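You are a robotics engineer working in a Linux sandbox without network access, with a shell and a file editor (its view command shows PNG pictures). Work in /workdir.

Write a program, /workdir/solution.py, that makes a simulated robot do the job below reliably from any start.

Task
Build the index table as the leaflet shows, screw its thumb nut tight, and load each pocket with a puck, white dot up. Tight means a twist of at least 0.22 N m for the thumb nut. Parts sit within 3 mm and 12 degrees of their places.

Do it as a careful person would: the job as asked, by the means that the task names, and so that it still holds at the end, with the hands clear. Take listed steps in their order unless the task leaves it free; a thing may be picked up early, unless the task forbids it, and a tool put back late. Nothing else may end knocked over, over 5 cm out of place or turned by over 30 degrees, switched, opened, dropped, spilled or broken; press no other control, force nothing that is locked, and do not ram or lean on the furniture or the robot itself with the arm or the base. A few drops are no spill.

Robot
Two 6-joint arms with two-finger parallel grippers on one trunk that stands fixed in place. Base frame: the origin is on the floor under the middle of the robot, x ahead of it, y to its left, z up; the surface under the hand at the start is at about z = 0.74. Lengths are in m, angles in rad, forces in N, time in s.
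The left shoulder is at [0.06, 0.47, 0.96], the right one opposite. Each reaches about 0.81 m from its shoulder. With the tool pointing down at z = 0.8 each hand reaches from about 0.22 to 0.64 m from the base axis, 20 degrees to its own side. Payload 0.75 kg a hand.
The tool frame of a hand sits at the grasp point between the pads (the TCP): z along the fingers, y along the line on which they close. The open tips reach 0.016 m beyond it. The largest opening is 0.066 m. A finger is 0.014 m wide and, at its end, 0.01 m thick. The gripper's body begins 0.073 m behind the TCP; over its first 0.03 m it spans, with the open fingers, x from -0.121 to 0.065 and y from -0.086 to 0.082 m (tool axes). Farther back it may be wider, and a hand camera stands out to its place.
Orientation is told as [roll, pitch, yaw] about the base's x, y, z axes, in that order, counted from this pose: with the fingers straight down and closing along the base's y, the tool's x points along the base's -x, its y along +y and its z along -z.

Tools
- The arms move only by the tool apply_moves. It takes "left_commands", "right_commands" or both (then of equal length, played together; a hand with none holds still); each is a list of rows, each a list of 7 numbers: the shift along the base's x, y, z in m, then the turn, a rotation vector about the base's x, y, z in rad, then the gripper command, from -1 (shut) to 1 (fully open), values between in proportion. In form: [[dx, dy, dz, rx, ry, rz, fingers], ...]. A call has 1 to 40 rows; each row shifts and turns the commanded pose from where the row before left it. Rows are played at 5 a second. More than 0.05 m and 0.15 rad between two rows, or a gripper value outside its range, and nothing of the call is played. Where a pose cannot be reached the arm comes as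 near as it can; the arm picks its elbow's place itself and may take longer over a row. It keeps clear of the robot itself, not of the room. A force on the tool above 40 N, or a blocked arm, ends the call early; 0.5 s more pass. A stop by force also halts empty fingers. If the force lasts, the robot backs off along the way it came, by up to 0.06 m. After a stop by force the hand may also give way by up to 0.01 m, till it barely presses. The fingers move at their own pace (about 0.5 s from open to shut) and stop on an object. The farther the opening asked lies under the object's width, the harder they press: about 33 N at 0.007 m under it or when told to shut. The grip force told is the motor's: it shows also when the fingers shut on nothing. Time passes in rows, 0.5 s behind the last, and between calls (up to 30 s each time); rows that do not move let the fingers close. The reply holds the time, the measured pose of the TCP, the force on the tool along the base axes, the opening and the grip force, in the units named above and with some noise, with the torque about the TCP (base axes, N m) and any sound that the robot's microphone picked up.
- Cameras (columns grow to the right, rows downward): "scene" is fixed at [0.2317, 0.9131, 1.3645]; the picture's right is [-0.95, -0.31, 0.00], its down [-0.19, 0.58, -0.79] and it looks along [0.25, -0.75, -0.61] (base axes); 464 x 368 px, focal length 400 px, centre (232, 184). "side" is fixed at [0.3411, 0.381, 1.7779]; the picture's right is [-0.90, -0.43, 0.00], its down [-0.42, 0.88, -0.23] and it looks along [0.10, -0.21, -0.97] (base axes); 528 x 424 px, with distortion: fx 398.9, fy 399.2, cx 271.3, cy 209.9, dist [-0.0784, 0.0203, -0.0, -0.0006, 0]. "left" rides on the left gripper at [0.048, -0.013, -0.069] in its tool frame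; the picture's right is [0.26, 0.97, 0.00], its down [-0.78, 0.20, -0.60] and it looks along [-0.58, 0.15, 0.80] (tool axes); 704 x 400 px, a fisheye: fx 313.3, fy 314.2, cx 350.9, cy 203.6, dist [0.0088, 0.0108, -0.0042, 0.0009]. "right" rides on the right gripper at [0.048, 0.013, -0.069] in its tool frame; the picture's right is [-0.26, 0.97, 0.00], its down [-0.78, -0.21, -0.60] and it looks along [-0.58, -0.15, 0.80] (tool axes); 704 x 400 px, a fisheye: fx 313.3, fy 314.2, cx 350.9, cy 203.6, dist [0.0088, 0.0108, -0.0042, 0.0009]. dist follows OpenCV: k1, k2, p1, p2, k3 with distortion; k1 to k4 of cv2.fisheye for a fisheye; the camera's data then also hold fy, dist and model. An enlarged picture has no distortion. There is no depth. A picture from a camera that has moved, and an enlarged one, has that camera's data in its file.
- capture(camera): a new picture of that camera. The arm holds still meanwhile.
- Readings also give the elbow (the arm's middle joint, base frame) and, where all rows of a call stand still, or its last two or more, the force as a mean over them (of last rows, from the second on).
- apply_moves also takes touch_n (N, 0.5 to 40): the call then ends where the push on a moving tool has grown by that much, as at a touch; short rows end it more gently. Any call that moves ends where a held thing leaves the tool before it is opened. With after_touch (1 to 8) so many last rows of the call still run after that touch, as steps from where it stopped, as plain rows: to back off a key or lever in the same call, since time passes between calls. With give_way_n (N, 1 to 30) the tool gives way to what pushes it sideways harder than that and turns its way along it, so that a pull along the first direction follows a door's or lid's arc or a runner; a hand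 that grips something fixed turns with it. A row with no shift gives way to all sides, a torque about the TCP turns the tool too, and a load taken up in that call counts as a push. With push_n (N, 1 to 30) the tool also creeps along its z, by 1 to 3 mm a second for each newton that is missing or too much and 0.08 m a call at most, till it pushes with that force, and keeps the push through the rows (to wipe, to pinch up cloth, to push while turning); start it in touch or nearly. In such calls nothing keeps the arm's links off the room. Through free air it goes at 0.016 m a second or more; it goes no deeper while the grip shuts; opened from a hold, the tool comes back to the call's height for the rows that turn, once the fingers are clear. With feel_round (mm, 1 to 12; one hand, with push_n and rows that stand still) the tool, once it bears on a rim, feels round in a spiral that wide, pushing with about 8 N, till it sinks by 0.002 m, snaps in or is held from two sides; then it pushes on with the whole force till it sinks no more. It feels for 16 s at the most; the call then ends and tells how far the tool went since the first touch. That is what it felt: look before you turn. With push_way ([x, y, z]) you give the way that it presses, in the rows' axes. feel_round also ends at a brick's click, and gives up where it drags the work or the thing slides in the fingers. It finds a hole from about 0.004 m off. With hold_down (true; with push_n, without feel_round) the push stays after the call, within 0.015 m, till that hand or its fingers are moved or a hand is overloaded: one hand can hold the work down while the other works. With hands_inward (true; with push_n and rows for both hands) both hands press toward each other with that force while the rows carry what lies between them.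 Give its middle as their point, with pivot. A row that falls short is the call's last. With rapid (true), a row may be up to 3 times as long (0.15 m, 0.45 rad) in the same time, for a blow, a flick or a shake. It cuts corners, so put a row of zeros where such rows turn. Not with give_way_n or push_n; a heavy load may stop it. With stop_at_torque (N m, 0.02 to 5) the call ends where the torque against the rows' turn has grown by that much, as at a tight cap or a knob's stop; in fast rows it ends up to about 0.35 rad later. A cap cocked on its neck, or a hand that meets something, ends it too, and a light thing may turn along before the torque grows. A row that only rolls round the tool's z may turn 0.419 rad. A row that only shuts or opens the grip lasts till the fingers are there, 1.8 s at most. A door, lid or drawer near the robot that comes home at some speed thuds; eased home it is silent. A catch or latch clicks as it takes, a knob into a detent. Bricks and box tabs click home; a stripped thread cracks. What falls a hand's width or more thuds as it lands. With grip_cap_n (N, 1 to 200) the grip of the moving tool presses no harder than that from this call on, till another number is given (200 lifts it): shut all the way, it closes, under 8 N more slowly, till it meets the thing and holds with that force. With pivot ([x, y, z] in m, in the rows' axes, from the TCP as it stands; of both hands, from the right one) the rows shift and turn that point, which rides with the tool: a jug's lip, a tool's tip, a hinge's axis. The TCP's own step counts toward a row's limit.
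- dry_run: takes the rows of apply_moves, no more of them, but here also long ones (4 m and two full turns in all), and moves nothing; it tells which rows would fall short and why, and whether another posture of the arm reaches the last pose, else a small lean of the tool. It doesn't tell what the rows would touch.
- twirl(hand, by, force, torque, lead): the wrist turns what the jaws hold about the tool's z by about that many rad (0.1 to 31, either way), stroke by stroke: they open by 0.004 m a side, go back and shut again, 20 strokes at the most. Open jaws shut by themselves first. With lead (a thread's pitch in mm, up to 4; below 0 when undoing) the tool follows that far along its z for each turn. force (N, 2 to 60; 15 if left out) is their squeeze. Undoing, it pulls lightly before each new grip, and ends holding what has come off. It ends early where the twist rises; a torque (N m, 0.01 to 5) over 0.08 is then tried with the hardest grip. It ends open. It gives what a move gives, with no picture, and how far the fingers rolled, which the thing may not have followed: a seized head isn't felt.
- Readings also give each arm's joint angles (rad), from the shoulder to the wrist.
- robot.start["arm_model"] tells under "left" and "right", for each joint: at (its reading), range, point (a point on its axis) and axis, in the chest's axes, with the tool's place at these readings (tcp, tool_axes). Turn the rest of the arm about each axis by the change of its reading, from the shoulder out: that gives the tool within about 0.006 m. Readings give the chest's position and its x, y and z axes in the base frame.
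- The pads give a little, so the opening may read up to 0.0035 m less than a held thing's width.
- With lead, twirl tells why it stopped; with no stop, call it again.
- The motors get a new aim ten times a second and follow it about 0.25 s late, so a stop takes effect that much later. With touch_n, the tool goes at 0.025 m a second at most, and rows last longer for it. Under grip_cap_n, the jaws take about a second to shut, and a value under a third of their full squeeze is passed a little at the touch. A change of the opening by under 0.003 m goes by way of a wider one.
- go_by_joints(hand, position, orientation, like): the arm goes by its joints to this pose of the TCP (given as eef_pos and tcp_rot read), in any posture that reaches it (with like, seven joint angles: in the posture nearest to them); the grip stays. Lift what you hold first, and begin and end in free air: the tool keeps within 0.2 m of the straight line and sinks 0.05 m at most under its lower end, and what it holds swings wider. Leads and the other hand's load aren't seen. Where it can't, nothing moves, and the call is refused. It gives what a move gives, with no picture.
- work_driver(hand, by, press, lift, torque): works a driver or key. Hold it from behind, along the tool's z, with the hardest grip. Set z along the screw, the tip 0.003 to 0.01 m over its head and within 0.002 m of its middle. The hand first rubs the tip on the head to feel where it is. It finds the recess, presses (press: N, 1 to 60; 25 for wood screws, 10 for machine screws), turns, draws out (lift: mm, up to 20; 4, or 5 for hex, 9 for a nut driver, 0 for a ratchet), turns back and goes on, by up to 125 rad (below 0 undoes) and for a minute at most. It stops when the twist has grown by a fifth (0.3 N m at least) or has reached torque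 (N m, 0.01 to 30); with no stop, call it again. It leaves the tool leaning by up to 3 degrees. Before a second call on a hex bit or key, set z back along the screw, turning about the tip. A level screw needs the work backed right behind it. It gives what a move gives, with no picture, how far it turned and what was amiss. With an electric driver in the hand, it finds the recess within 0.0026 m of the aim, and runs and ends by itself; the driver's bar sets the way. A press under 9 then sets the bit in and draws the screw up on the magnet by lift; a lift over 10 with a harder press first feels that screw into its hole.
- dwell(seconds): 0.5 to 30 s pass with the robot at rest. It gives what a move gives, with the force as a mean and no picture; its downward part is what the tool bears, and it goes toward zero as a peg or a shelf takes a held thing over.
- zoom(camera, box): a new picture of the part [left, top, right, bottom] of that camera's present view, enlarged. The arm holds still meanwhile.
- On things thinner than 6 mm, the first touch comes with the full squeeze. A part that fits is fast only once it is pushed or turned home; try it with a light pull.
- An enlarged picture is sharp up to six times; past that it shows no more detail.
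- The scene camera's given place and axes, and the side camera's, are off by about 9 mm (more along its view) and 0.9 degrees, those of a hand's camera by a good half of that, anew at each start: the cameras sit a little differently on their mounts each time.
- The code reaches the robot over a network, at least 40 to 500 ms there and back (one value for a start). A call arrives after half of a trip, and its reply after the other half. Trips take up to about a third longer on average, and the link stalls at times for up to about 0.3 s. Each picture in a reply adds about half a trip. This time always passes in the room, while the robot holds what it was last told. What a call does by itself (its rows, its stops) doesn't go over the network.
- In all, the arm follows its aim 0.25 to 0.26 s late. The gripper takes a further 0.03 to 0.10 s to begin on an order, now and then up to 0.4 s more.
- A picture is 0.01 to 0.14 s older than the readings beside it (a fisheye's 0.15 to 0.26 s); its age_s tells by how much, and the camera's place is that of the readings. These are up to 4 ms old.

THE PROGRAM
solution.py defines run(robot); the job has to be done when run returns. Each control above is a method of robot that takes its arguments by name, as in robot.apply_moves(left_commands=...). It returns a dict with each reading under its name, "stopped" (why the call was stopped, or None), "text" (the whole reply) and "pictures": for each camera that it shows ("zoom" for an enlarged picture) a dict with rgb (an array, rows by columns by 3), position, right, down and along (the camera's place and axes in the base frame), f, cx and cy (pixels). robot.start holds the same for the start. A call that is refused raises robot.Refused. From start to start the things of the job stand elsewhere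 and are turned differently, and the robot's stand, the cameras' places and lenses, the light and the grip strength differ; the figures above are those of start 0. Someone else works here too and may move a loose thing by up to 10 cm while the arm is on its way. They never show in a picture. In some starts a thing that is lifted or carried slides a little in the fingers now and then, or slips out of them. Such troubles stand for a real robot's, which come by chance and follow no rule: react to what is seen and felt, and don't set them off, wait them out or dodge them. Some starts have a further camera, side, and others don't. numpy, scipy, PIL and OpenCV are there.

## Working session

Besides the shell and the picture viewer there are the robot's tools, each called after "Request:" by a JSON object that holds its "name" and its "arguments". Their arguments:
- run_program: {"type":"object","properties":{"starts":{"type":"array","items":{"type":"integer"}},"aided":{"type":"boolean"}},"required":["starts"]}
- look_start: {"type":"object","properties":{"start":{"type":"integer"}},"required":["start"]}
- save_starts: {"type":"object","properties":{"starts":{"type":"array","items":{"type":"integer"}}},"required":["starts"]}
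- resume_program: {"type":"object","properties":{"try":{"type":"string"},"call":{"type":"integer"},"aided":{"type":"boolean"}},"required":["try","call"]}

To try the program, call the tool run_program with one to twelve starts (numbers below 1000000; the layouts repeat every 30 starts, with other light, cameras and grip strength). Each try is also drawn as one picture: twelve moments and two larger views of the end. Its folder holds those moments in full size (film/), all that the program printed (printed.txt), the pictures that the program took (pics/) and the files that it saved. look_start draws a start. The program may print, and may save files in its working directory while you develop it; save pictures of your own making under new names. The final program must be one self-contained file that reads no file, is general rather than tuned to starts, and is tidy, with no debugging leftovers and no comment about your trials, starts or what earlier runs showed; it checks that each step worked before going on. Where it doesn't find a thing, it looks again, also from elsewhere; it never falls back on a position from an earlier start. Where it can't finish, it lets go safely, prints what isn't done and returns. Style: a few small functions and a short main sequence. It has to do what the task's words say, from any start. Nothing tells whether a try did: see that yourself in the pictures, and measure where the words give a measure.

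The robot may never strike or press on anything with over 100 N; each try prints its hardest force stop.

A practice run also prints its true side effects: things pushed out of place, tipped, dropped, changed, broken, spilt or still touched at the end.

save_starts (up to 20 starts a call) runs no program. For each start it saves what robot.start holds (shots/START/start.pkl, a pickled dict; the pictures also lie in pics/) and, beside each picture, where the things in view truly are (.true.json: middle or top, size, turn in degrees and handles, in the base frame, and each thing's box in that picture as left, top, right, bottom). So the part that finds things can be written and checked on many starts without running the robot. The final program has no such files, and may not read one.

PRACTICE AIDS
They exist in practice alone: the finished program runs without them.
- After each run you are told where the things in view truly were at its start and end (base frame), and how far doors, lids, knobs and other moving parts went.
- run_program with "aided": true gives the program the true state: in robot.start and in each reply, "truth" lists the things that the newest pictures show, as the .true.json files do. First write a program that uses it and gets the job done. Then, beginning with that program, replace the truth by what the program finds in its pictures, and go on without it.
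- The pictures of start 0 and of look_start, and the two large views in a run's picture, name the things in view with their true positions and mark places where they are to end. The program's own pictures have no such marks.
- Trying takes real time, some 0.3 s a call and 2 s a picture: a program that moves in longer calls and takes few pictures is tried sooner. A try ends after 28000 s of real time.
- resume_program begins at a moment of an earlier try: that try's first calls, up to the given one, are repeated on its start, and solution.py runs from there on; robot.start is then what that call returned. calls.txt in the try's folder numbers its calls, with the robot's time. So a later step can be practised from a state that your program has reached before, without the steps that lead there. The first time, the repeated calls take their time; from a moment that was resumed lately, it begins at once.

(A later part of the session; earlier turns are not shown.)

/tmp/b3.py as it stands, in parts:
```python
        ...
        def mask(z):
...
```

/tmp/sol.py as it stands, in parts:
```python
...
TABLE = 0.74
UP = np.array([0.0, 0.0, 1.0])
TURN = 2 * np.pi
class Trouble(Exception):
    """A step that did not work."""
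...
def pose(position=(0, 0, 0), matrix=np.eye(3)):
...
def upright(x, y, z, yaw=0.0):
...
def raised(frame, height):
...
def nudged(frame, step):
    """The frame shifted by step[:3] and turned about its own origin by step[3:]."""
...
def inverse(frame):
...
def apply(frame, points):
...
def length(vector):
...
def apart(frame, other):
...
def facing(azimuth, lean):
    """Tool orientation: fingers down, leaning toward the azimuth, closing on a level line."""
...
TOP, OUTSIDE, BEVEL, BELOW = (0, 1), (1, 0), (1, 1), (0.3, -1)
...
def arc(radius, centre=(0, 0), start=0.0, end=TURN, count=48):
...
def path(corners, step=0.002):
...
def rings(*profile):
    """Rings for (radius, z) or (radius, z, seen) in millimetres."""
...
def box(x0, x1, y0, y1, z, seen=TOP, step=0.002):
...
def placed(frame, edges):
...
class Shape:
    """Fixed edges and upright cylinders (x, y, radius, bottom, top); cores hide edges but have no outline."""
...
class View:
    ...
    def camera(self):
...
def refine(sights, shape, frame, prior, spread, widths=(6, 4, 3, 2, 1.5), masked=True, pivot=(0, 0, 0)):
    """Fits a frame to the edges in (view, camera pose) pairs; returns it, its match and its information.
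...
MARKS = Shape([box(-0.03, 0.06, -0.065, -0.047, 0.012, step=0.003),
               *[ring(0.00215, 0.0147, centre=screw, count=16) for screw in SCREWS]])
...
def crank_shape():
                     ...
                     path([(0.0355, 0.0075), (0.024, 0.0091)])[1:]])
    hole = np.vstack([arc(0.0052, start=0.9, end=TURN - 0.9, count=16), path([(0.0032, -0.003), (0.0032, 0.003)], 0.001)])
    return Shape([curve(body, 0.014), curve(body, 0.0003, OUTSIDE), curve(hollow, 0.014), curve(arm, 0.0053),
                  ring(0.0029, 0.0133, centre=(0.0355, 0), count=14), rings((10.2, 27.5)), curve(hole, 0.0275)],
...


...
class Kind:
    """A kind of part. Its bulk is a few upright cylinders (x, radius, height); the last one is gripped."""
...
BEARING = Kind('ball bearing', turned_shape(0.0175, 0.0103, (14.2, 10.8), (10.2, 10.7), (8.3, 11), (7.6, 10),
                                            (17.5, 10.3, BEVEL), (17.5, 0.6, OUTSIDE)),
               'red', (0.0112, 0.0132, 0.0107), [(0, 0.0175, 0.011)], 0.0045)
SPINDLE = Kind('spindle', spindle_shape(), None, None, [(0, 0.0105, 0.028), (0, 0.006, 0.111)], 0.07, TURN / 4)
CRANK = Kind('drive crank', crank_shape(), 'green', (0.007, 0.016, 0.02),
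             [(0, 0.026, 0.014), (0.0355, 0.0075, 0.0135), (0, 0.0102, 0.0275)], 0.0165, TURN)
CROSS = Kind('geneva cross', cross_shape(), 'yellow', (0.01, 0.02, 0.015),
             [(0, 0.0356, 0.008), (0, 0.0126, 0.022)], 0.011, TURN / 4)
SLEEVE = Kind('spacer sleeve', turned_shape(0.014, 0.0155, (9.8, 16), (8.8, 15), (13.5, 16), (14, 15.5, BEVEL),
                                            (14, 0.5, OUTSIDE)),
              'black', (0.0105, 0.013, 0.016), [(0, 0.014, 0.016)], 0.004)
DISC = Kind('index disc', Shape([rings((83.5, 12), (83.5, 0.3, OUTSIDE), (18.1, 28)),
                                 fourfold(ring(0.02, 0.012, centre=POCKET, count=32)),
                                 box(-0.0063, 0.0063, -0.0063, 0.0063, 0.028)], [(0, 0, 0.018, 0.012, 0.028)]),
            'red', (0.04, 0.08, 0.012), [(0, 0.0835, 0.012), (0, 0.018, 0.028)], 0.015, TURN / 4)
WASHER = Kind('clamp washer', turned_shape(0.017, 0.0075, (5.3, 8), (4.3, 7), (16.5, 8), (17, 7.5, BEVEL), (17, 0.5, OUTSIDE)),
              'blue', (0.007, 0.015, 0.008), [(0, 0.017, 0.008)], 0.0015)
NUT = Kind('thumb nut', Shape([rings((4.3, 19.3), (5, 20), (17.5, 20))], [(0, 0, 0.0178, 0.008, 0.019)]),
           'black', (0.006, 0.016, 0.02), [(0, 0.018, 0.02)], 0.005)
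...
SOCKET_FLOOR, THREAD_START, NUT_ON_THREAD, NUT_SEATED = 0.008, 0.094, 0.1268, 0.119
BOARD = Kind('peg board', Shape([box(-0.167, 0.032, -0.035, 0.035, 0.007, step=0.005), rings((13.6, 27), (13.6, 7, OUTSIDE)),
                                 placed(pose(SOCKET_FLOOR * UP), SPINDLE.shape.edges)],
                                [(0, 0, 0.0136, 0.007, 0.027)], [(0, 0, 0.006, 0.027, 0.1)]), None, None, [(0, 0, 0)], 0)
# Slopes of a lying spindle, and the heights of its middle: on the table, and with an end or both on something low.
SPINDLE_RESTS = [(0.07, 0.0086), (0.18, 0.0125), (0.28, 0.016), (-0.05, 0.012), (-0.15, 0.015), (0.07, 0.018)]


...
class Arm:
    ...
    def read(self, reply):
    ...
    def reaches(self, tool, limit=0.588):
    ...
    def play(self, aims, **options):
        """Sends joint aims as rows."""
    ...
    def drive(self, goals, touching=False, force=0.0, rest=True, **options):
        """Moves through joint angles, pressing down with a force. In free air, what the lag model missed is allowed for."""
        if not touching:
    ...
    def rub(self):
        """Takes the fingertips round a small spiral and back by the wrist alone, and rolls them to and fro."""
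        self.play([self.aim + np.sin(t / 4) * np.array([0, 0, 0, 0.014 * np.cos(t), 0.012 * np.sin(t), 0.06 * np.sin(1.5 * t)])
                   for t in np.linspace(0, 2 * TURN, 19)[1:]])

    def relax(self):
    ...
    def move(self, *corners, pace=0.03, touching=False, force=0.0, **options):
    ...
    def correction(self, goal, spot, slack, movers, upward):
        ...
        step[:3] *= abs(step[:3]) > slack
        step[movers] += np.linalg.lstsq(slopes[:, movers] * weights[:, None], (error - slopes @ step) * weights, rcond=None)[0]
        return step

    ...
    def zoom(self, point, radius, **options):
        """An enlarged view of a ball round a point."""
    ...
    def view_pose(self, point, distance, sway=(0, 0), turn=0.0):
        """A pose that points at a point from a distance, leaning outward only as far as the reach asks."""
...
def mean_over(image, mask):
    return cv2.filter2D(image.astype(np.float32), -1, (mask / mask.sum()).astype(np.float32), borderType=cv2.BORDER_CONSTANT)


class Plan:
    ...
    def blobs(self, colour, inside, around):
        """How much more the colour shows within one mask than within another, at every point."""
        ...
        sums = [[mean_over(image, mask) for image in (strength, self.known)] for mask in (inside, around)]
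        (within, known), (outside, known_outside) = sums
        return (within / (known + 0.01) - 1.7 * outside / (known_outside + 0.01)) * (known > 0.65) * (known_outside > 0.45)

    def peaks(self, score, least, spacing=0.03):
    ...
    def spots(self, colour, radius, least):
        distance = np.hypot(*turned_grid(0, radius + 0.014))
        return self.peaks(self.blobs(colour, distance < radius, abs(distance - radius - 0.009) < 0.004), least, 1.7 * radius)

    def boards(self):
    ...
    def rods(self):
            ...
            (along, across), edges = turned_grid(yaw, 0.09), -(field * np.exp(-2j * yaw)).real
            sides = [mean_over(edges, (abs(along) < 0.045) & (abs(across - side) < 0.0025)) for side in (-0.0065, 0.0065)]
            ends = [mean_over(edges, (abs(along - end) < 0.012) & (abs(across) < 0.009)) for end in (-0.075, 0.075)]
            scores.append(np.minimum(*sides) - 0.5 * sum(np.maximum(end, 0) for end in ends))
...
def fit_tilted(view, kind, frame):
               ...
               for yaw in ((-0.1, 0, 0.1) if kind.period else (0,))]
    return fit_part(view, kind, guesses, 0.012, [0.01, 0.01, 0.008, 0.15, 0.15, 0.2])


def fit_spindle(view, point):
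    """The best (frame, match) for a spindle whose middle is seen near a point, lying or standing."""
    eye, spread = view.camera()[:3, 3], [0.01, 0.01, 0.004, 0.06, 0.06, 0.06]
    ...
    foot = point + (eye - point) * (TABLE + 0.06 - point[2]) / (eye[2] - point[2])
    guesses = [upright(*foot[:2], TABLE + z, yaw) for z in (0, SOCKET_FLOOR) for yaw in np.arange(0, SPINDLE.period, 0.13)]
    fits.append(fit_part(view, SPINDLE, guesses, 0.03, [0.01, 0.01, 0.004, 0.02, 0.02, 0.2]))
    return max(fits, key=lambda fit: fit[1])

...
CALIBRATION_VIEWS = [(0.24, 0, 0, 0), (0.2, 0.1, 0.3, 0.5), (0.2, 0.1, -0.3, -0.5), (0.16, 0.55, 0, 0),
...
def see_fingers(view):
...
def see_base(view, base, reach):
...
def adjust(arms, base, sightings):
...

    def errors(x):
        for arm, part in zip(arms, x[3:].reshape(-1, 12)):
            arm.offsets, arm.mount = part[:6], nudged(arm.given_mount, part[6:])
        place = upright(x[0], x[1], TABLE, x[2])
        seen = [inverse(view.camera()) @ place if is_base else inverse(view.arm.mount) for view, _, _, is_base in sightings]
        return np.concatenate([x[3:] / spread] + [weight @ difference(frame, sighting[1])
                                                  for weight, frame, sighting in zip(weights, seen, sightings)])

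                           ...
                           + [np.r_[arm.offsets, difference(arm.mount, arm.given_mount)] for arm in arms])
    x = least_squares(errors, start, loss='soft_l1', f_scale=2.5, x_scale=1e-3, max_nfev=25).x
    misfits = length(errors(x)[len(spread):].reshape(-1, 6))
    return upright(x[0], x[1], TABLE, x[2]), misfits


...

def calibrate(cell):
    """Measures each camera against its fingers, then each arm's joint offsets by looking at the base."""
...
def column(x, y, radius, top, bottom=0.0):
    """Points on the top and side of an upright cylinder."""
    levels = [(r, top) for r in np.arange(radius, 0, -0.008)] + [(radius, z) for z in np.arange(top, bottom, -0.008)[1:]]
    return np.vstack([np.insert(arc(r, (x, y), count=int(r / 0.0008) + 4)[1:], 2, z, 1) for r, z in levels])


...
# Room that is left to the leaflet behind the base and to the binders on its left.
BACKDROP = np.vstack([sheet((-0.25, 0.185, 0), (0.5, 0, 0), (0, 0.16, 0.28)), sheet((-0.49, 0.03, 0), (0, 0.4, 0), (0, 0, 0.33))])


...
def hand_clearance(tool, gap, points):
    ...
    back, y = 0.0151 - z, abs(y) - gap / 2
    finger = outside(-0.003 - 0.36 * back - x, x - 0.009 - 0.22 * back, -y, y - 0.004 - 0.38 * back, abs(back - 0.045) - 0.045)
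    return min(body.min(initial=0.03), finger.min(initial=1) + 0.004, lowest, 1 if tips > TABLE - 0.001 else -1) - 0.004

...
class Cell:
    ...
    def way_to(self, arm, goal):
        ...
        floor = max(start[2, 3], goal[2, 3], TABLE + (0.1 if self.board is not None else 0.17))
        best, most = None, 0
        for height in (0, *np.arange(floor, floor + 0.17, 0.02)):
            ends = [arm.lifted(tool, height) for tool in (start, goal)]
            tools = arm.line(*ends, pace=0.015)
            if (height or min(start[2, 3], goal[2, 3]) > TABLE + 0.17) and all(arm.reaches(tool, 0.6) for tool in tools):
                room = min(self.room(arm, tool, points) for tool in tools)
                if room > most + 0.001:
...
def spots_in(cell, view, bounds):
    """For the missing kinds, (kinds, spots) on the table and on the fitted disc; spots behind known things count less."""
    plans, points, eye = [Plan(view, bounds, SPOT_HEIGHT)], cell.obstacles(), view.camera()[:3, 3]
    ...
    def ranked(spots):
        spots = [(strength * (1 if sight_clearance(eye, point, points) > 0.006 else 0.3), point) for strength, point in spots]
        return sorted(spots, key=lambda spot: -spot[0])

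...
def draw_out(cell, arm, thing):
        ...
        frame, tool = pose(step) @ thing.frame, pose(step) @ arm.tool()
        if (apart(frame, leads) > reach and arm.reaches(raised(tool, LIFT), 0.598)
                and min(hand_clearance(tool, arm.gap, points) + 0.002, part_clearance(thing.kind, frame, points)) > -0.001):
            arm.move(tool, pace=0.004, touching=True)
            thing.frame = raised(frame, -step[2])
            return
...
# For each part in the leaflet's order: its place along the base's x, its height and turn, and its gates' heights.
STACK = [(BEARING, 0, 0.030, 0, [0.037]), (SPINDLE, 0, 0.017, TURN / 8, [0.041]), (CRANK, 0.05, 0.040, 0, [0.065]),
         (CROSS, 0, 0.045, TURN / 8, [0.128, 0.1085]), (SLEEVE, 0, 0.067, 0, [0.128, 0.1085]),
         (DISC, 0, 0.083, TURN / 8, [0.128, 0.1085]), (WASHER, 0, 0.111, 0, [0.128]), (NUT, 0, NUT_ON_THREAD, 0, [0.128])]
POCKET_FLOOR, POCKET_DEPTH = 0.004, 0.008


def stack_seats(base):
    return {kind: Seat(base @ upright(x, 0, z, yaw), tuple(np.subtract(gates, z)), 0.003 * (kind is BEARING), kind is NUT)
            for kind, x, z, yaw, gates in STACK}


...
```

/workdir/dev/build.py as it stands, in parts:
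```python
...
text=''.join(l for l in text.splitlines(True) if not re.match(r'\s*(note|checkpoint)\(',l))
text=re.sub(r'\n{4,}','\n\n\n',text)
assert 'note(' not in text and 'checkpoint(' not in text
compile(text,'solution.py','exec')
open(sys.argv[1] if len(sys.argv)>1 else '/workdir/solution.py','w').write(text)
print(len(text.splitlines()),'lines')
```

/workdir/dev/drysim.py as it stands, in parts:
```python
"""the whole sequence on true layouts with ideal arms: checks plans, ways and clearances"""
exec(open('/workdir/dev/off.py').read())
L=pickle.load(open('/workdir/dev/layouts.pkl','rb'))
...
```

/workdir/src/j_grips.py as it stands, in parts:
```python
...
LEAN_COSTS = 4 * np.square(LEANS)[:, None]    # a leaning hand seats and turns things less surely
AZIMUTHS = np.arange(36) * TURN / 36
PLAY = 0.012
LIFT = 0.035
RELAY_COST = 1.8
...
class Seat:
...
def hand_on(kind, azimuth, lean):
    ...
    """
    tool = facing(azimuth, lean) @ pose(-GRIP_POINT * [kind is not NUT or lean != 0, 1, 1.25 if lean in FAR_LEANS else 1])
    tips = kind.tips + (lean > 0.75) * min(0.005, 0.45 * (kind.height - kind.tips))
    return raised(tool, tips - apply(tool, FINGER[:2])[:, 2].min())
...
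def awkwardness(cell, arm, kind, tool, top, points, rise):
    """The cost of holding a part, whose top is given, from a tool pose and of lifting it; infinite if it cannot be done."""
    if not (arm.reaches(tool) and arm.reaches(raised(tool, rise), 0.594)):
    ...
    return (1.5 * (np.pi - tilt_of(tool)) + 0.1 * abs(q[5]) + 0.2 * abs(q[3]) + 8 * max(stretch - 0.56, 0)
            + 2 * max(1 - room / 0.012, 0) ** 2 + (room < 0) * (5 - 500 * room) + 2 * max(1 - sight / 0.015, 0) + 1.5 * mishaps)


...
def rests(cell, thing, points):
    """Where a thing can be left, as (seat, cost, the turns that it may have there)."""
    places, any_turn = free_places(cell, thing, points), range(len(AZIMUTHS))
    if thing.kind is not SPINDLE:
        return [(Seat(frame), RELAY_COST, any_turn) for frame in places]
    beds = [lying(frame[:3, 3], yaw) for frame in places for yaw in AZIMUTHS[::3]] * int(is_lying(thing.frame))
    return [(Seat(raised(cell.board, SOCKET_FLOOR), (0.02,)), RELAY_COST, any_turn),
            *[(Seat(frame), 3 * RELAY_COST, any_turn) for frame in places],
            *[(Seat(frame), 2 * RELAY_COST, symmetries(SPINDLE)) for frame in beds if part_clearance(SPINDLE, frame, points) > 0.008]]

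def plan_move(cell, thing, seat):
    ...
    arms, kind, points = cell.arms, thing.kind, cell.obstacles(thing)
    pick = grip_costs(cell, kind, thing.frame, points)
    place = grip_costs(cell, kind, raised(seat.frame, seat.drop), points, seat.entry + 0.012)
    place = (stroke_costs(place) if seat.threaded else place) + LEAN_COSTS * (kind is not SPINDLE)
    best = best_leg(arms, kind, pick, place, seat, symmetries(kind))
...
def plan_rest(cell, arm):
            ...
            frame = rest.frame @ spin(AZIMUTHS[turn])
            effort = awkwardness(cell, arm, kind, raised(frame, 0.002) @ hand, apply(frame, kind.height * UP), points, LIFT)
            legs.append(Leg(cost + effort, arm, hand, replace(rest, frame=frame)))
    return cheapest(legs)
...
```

```bash
cd /workdir; cat > /tmp/ed.py <<'E'
import sys; sys.path.insert(0,'/workdir/dev')
from sub import sub
sub('d_models.py','''    hole = np.vstack([arc(0.0052, start=0.9, end=TURN - 0.9, count=16), path([(0.0032, -0.003), (0.0032, 0.003)], 0.001)])
''','''    flat = path([(0.0032, -0.003), (0.0032, 0.003)], 0.001)
    hole = np.vstack([arc(0.0052, start=0.9, end=TURN - 0.9, count=16), flat])
''')
sub('d_models.py','''(5.3, 8), (4.3, 7), (16.5, 8), (17, 7.5, BEVEL), (17, 0.5, OUTSIDE)),
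''','''(5.3, 8), (4.3, 7), (16.5, 8),
                                           (17, 7.5, BEVEL), (17, 0.5, OUTSIDE)),
''')
sub('d_models.py','''BOARD = Kind('peg board', Shape([box(-0.167, 0.032, -0.035, 0.035, 0.007, step=0.005), rings((13.6, 27), (13.6, 7, OUTSIDE)),
                                 placed(pose(SOCKET_FLOOR * UP), SPINDLE.shape.edges)],
                                [(0, 0, 0.0136, 0.007, 0.027)], [(0, 0, 0.006, 0.027, 0.1)]), None, None, [(0, 0, 0)], 0)
''','''BOARD = Kind('peg board', Shape([box(-0.167, 0.032, -0.035, 0.035, 0.007, step=0.005),
                                 rings((13.6, 27), (13.6, 7, OUTSIDE)),
                                 placed(pose(SOCKET_FLOOR * UP), SPINDLE.shape.edges)],
                                [(0, 0, 0.0136, 0.007, 0.027)], [(0, 0, 0.006, 0.027, 0.1)]),
             None, None, [(0, 0, 0)], 0)
''')
sub('e_arm.py','''"""Moves through joint angles, pressing down with a force. In free air, what the lag model missed is allowed for."""''',
 '''"""Moves through joint angles, pressing down with a force. In free air, it trims the lag model first."""''')
sub('e_arm.py','''        self.play([self.aim + np.sin(t / 4) * np.array([0, 0, 0, 0.014 * np.cos(t), 0.012 * np.sin(t), 0.06 * np.sin(1.5 * t)])
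                   for t in np.linspace(0, 2 * TURN, 19)[1:]])
''','''        sways = [np.sin(t / 4) * np.array([0, 0, 0, 0.014 * np.cos(t), 0.012 * np.sin(t), 0.06 * np.sin(1.5 * t)])
                 for t in np.linspace(0, 2 * TURN, 19)[1:]]
        self.play([self.aim + sway for sway in sways])
''')
sub('e_arm.py','''        step[movers] += np.linalg.lstsq(slopes[:, movers] * weights[:, None], (error - slopes @ step) * weights, rcond=None)[0]
''','''        left = (error - slopes @ step) * weights
        step[movers] += np.linalg.lstsq(slopes[:, movers] * weights[:, None], left, rcond=None)[0]
''')
sub('f_finding.py','''    return cv2.filter2D(image.astype(np.float32), -1, (mask / mask.sum()).astype(np.float32), borderType=cv2.BORDER_CONSTANT)
''','''    kernel = (mask / mask.sum()).astype(np.float32)
    return cv2.filter2D(image.astype(np.float32), -1, kernel, borderType=cv2.BORDER_CONSTANT)
''')
sub('f_finding.py','''        return (within / (known + 0.01) - 1.7 * outside / (known_outside + 0.01)) * (known > 0.65) * (known_outside > 0.45)
''','''        contrast = within / (known + 0.01) - 1.7 * beside / (known_beside + 0.01)
        return contrast * (known > 0.65) * (known_beside > 0.45)
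''')
sub('f_finding.py','(within, known), (outside, known_outside) = sums','(within, known), (beside, known_beside) = sums')
sub('f_finding.py','''        return self.peaks(self.blobs(colour, distance < radius, abs(distance - radius - 0.009) < 0.004), least, 1.7 * radius)
''','''        score = self.blobs(colour, distance < radius, abs(distance - radius - 0.009) < 0.004)
        return self.peaks(score, least, 1.7 * radius)
''')
sub('f_finding.py','''(abs(across - side) < 0.0025)) for side in (-0.0065, 0.0065)]''','''(abs(across - y) < 0.0025)) for y in (-0.0065, 0.0065)]''')
sub('f_finding.py','''(abs(along - end) < 0.012) & (abs(across) < 0.009)) for end in (-0.075, 0.075)]''','''(abs(along - x) < 0.012) & (abs(across) < 0.009)) for x in (-0.075, 0.075)]''')
sub('f_finding.py','''    guesses = [upright(*foot[:2], TABLE + z, yaw) for z in (0, SOCKET_FLOOR) for yaw in np.arange(0, SPINDLE.period, 0.13)]
''','''    guesses = [upright(*foot[:2], TABLE + z, yaw)
               for z in (0, SOCKET_FLOOR) for yaw in np.arange(0, SPINDLE.period, 0.13)]
''')
sub('f_finding.py','''0.15, 0.15, 0.2])



def''','''0.15, 0.15, 0.2])


def''')
sub('g_calib.py','''        seen = [inverse(view.camera()) @ place if is_base else inverse(view.arm.mount) for view, _, _, is_base in sightings]
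''','''        seen = [inverse(view.camera()) @ place if is_base else inverse(view.arm.mount)
                for view, _, _, is_base in sightings]
''')
sub('g_calib.py','''    misfits = length(errors(x)[len(spread):].reshape(-1, 6))
    return upright(x[0], x[1], TABLE, x[2]), misfits
''','''    errors(x)
    return upright(x[0], x[1], TABLE, x[2])
''')
s=open('/workdir/src/g_calib.py').read()
s=s[:s.index('def calibrate(cell):')]+'''def sight_fingers(arm):
    """Measures the hand's camera against its fingers, and returns that sighting."""
    for y in (0.25, 0.1, 0.35):
        arm.move(arm.view_pose((0.42, y * arm.sign - 0.05 * (arm.sign < 0), TABLE), 0.27))
        view = arm.zoom(apply(arm.tool(), 0.005 * UP), 0.06, with_fingers=True)
        frame, match, information = see_fingers(view)
        if match > 0.8:
            break
    arm.mount = inverse(frame)
    return view, frame, information, False


def sight_base(cell, arm, sightings):
    """Looks at the base from several sides, and adjusts the calibration after each sighting."""
    seen = 0
    for distance, outward, sideways, turn in CALIBRATION_VIEWS:
        middle = apply(cell.base, (0.015, 0, 0.012))
        if seen >= 8 or not cell.look_from(arm, arm.view_pose(middle, distance, (outward, sideways), turn)):
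            continue
        view = arm.zoom(middle, 0.115 if seen > 1 else 0.14)
        frame, match, information = see_base(view, cell.base, 0.012 if seen > 2 else 0.035)
        if match > 0.5:
            seen += 1
            sightings.append((view, frame, information, True))
            cell.base = adjust(cell.arms, cell.base, sightings)
    if seen < 4:
        raise Trouble(f'the {arm.side} arm could not be calibrated')


def calibrate(cell):
    """Measures each camera against its fingers, then each arm's joint offsets by looking at the base."""
    sightings = []
    for arm in cell.arms:
        cell.use(arm)
        sightings.append(sight_fingers(arm))
        if cell.base is None:
            cell.base, sighting = spot_base(cell)
            sightings.append(sighting)
        sight_base(cell, arm, sightings)
    for k, (view, _, _, is_base) in enumerate(sightings):
        if is_base:
            guess, spread = inverse(view.camera()) @ cell.base, [0.01] * 3 + [0.02] * 3
            frame, _, information = refine([(view, np.eye(4))], MARKS, guess, guess, spread, (3, 2, 1.5, 1))
            sightings[k] = (view, frame, information, True)
    cell.base = adjust(cell.arms, cell.base, sightings)
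'''
open('/workdir/src/g_calib.py','w').write(s)
sub('g_calib.py','''    def errors(x):
        for arm, part in zip(arms, x[3:].reshape(-1, 12)):
            arm.offsets, arm.mount = part[:6], nudged(arm.given_mount, part[6:])
        place = upright(x[0], x[1], TABLE, x[2])
''','''    def adopt(x):
        for arm, part in zip(arms, x[3:].reshape(-1, 12)):
            arm.offsets, arm.mount = part[:6], nudged(arm.given_mount, part[6:])
        return upright(x[0], x[1], TABLE, x[2])

    def errors(x):
        place = adopt(x)
''')
sub('g_calib.py','''    x = least_squares(errors, start, loss='soft_l1', f_scale=2.5, x_scale=1e-3, max_nfev=25).x
    errors(x)
    return upright(x[0], x[1], TABLE, x[2])
''','''    return adopt(least_squares(errors, start, loss='soft_l1', f_scale=2.5, x_scale=1e-3, max_nfev=25).x)
''')
sub('h_cell.py','''    levels = [(r, top) for r in np.arange(radius, 0, -0.008)] + [(radius, z) for z in np.arange(top, bottom, -0.008)[1:]]
''','''    levels = [(r, top) for r in np.arange(radius, 0, -0.008)]
    levels += [(radius, z) for z in np.arange(top, bottom, -0.008)[1:]]
''')
sub('h_cell.py','''(0, 0.16, 0.28)), sheet(''','''(0, 0.16, 0.28)),
                      sheet(''')
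sub('h_cell.py','''x - 0.009 - 0.22 * back, -y, y - 0.004 - 0.38 * back, abs(back''','''x - 0.009 - 0.22 * back, -y, y - 0.004 - 0.38 * back,
                     abs(back''')
sub('h_cell.py','''            if (height or min(start[2, 3], goal[2, 3]) > TABLE + 0.17) and all(arm.reaches(tool, 0.6) for tool in tools):
''','''            if (height or high) and all(arm.reaches(tool, 0.6) for tool in tools):
''')
sub('h_cell.py','''        best, most = None, 0
''','''        best, most, high = None, 0, min(start[2, 3], goal[2, 3]) > TABLE + 0.17
''')
sub('i_survey.py','''"""For the missing kinds, (kinds, spots) on the table and on the fitted disc; spots behind known things count less."""''',
 '''"""For the missing kinds, (kinds, spots) on the table and the fitted disc; spots behind things count less."""''')
sub('i_survey.py','''else 0.3), point) for strength, point in spots]''','''else 0.3), point)
                 for strength, point in spots]''')
sub('j_grips.py','''    tool = facing(azimuth, lean) @ pose(-GRIP_POINT * [kind is not NUT or lean != 0, 1, 1.25 if lean in FAR_LEANS else 1])
''','''    point = GRIP_POINT * [kind is not NUT or lean != 0, 1, 1.25 if lean in FAR_LEANS else 1]
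    tool = facing(azimuth, lean) @ pose(-point)
''')
sub('j_grips.py','''"""The cost of holding a part, whose top is given, from a tool pose and of lifting it; infinite if it cannot be done."""''',
 '''"""The cost of holding a part, whose top is given, from a tool pose and lifting it; infinite if impossible."""''')
sub('j_grips.py','''(room < 0) * (5 - 500 * room) + 2 * max(1 - sight''','''(room < 0) * (5 - 500 * room)
            + 2 * max(1 - sight''')
sub('j_grips.py','''    return [(Seat(raised(cell.board, SOCKET_FLOOR), (0.02,)), RELAY_COST, any_turn),''','''    beds = [frame for frame in beds if part_clearance(SPINDLE, frame, points) > 0.008]
    return [(Seat(raised(cell.board, SOCKET_FLOOR), (0.02,)), RELAY_COST, any_turn),''')
sub('j_grips.py','''for frame in beds if part_clearance(SPINDLE, frame, points) > 0.008]]''','''for frame in beds]]''')
sub('j_grips.py','''    pick = grip_costs(cell, kind, thing.frame, points)
    return cheapest(best_leg(cell.arms, kind, pick, grip_costs(cell, kind, frame, points), Seat(frame), range(len(AZIMUTHS)))
''','''    pick = grip_costs(cell, kind, thing.frame, points)
    return cheapest(best_leg(cell.arms, kind, pick, grip_costs(cell, kind, frame, points), Seat(frame), ANY_TURN)
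''')
sub('j_grips.py','''AZIMUTHS = np.arange(36) * TURN / 36
''','''AZIMUTHS = np.arange(36) * TURN / 36
ANY_TURN = range(len(AZIMUTHS))
''')
sub('j_grips.py','''    places, any_turn = free_places(cell, thing, points), range(len(AZIMUTHS))
''','''    places = free_places(cell, thing, points)
''')
s=open('/workdir/src/j_grips.py').read().replace('any_turn','ANY_TURN'); open('/workdir/src/j_grips.py','w').write(s)
sub('j_grips.py','''            effort = awkwardness(cell, arm, kind, raised(frame, 0.002) @ hand, apply(frame, kind.height * UP), points, LIFT)
''','''            top = apply(frame, kind.height * UP)
            effort = awkwardness(cell, arm, kind, raised(frame, 0.002) @ hand, top, points, LIFT)
''')
sub('k_handling.py','''        if (apart(frame, leads) > reach and arm.reaches(raised(tool, LIFT), 0.598)
                and min(hand_clearance(tool, arm.gap, points) + 0.002, part_clearance(thing.kind, frame, points)) > -0.001):
''','''        if (apart(frame, leads) > reach and arm.reaches(raised(tool, LIFT), 0.598)
                and hand_clearance(tool, arm.gap, points) > -0.003
                and part_clearance(thing.kind, frame, points) > -0.001):
''')
sub('z_main.py','''STACK = [(BEARING, 0, 0.030, 0, [0.037]), (SPINDLE, 0, 0.017, TURN / 8, [0.041]), (CRANK, 0.05, 0.040, 0, [0.065]),
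         (CROSS, 0, 0.045, TURN / 8, [0.128, 0.1085]), (SLEEVE, 0, 0.067, 0, [0.128, 0.1085]),
         (DISC, 0, 0.083, TURN / 8, [0.128, 0.1085]), (WASHER, 0, 0.111, 0, [0.128]), (NUT, 0, NUT_ON_THREAD, 0, [0.128])]
''','''STACK = [(BEARING, 0, 0.030, 0, [0.037]),
         (SPINDLE, 0, 0.017, TURN / 8, [0.041]),
         (CRANK, 0.05, 0.040, 0, [0.065]),
         (CROSS, 0, 0.045, TURN / 8, [0.128, 0.1085]),
         (SLEEVE, 0, 0.067, 0, [0.128, 0.1085]),
         (DISC, 0, 0.083, TURN / 8, [0.128, 0.1085]),
         (WASHER, 0, 0.111, 0, [0.128]),
         (NUT, 0, NUT_ON_THREAD, 0, [0.128])]
''')
sub('z_main.py','''    return {kind: Seat(base @ upright(x, 0, z, yaw), tuple(np.subtract(gates, z)), 0.003 * (kind is BEARING), kind is NUT)
''','''    return {kind: Seat(base @ upright(x, 0, z, yaw), tuple(np.subtract(gates, z)),
                       drop=0.003 * (kind is BEARING), threaded=kind is NUT)
''')
E
python3 /tmp/ed.py
python3 - <<'E'
import re
s=open('/workdir/dev/build.py').read()
s=s.replace("text=re.sub(r'\\n{4,}','\\n\\n\\n',text)","text=re.sub(r'\\n+(# -----)',r'\\n\\n\\n\\1',re.sub(r'\\n{4,}','\\n\\n\\n',text))")
open('/workdir/dev/build.py','w').write(s)
E
python3 dev/build.py /tmp/sol.py; python3 dev/lint.py /tmp/sol.py; grep -n "adjust(" -r dev/*.py | head; cat dev/drysim.py
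```

```text
2014 lines
"""the whole sequence on true layouts with ideal arms: checks plans, ways and clearances"""
exec(open('/workdir/dev/off.py').read())
L=pickle.load(open('/workdir/dev/layouts.pkl','rb'))
class R: start=pickle.load(open('/workdir/shots/9/start.pkl','rb'))
KN={k.name:k for k in KINDS}; OUT=[]; C=[None]; WORST=[]; TGT=[None]; ROT=[0]
def note(*a):
    if a[0]=='plan': OUT.append('%s:%s%.1f(%.1f)'%(a[1].split()[-1],a[2][0],a[7],a[4]))
    if a[0]=='stroke plan': OUT.append('stroke:%s%.1f(%.1f)'%(a[1][0],a[3],a[2]))
    if a[0]=='stroke': ROT[0]+=1
checkpoint=lambda *a:None
def drive(s,goals,touching=False,force=0,rest=True,**o):
    c=C[0]; who=[sys._getframe(k).f_code.co_name for k in (1,2,3)]
    pts=c.obstacles(c.held,TGT[0])
    for q in goals:
        t=forward(s.shoulder,q); r=hand_clearance(t,s.gap,pts)+.004
        if c.held and 'go' in who: r=min(r,part_clearance(c.held.kind,raised(t@c.hold,.003),pts)+.003)
        lim=(q<LOWEST-.03).any() or (q>HIGHEST+.03).any()
        if (r<0.001 and 'dip' not in who) or lim: WORST.append((round(float(r),4),lim and q.round(2).tolist(),who[1:],OUT[-1:] ))
    if 'orbit' in who and force==1.0: s.tw=getattr(s,'tw',0)+abs(yaw_of(forward(s.shoulder,goals[-1])@inverse(s.tool())))
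    s.joints=goals[-1]
Arm.drive=drive; Arm.play=lambda *a,**k:None; Arm.push=lambda s:0; Arm.twist=lambda s:.1 if s.tw<38 else .6
def grip(s,o): s.opening=o; s.gap=o or TGT[0].kind.width
Arm.grip=grip
measure=lambda arm,kind,frame,heights=0:frame; measure_held=lambda *a:True
_ap=approach
def approach(cell,arm,thing,hand):
    TGT[0]=None; r=_ap(cell,arm,thing,hand); TGT[0]=thing; return r
_sa=set_aside
def set_aside(cell,thing): OUT.append('aside:'+thing.kind.name); return _sa(cell,thing)
calibrate=lambda c:None; search=lambda c:None
for n in map(int,sys.argv[1:]):
    l=L[n]; cell=C[0]=Cell(R); cell.base=upright(*l['base'],TABLE,-np.pi/2); t=time.time(); OUT.clear(); WORST.clear(); ROT[0]=0
    for th in l['things']:
        c=th['centre']; yaw=np.radians(th['yaw'])
        if th['name']=='peg board': cell.board=upright(c[0],c[1],TABLE,yaw)@pose((.0675,0,0))
        elif th['name'] in KN:
            k=KN[th['name']]; f=upright(c[0],c[1],c[2]-k.height/2,yaw)
            if k is CRANK: f=f@pose((-.0085,0,0))
            cell.things.append(Thing(k,f))
    steps=[k for k in KINDS for _ in range(k.count)]
    try: build(cell,steps); TGT[0]=None; clear_hands(cell)
    except Trouble as e: OUT.append('FAIL '+str(e))
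    print(n,' '.join(OUT),'strokes',ROT[0],'%ds'%(time.time()-t),flush=True)
    seen=set()
    for w in sorted(WORST,key=lambda w:w[0]):
        key=str(w[2:])
        if key not in seen: seen.add(key); print('    ',w)
```

```bash
cd /workdir; cp -r src dev/backup/src_034; (python3 dev/drysim.py 5 & python3 dev/drysim.py 14 & wait) 2>&1 | cut -c1-600; cat solution.py
```

```text
14 aside:work puck bearing:l0.0(0.1) spindle:r0.9(3.7) spindle:l0.0(0.1) crank:r0.5(2.0) crank:l0.2(1.1) cross:l0.4(2.1) sleeve:l0.0(0.6) disc:l0.0(0.1) washer:r0.4(1.5) washer:l0.0(0.0) nut:l0.0(0.3) stroke:l0.0(0.3) puck:l0.0(0.1) puck:l0.0(0.0) puck:l0.0(0.1) puck:l0.0(0.1) strokes 7 63s
5 aside:geneva cross aside:clamp washer bearing:r0.2(0.8) bearing:l0.1(0.6) spindle:r0.6(2.4) crank:r0.5(3.8) cross:r0.0(0.2) cross:l0.2(1.3) sleeve:r0.0(0.0) sleeve:l0.2(0.8) disc:l0.2(0.9) washer:r0.0(0.1) washer:l0.2(0.9) nut:l0.3(2.9) stroke:l0.3(2.4) puck:l0.4(4.8) puck:r0.4(2.0) puck:l0.0(0.1) puck:l0.0(0.2) strokes 20 79s
exec(open('/workdir/dev/hook.py').read())
def run(robot): whole(robot)
```

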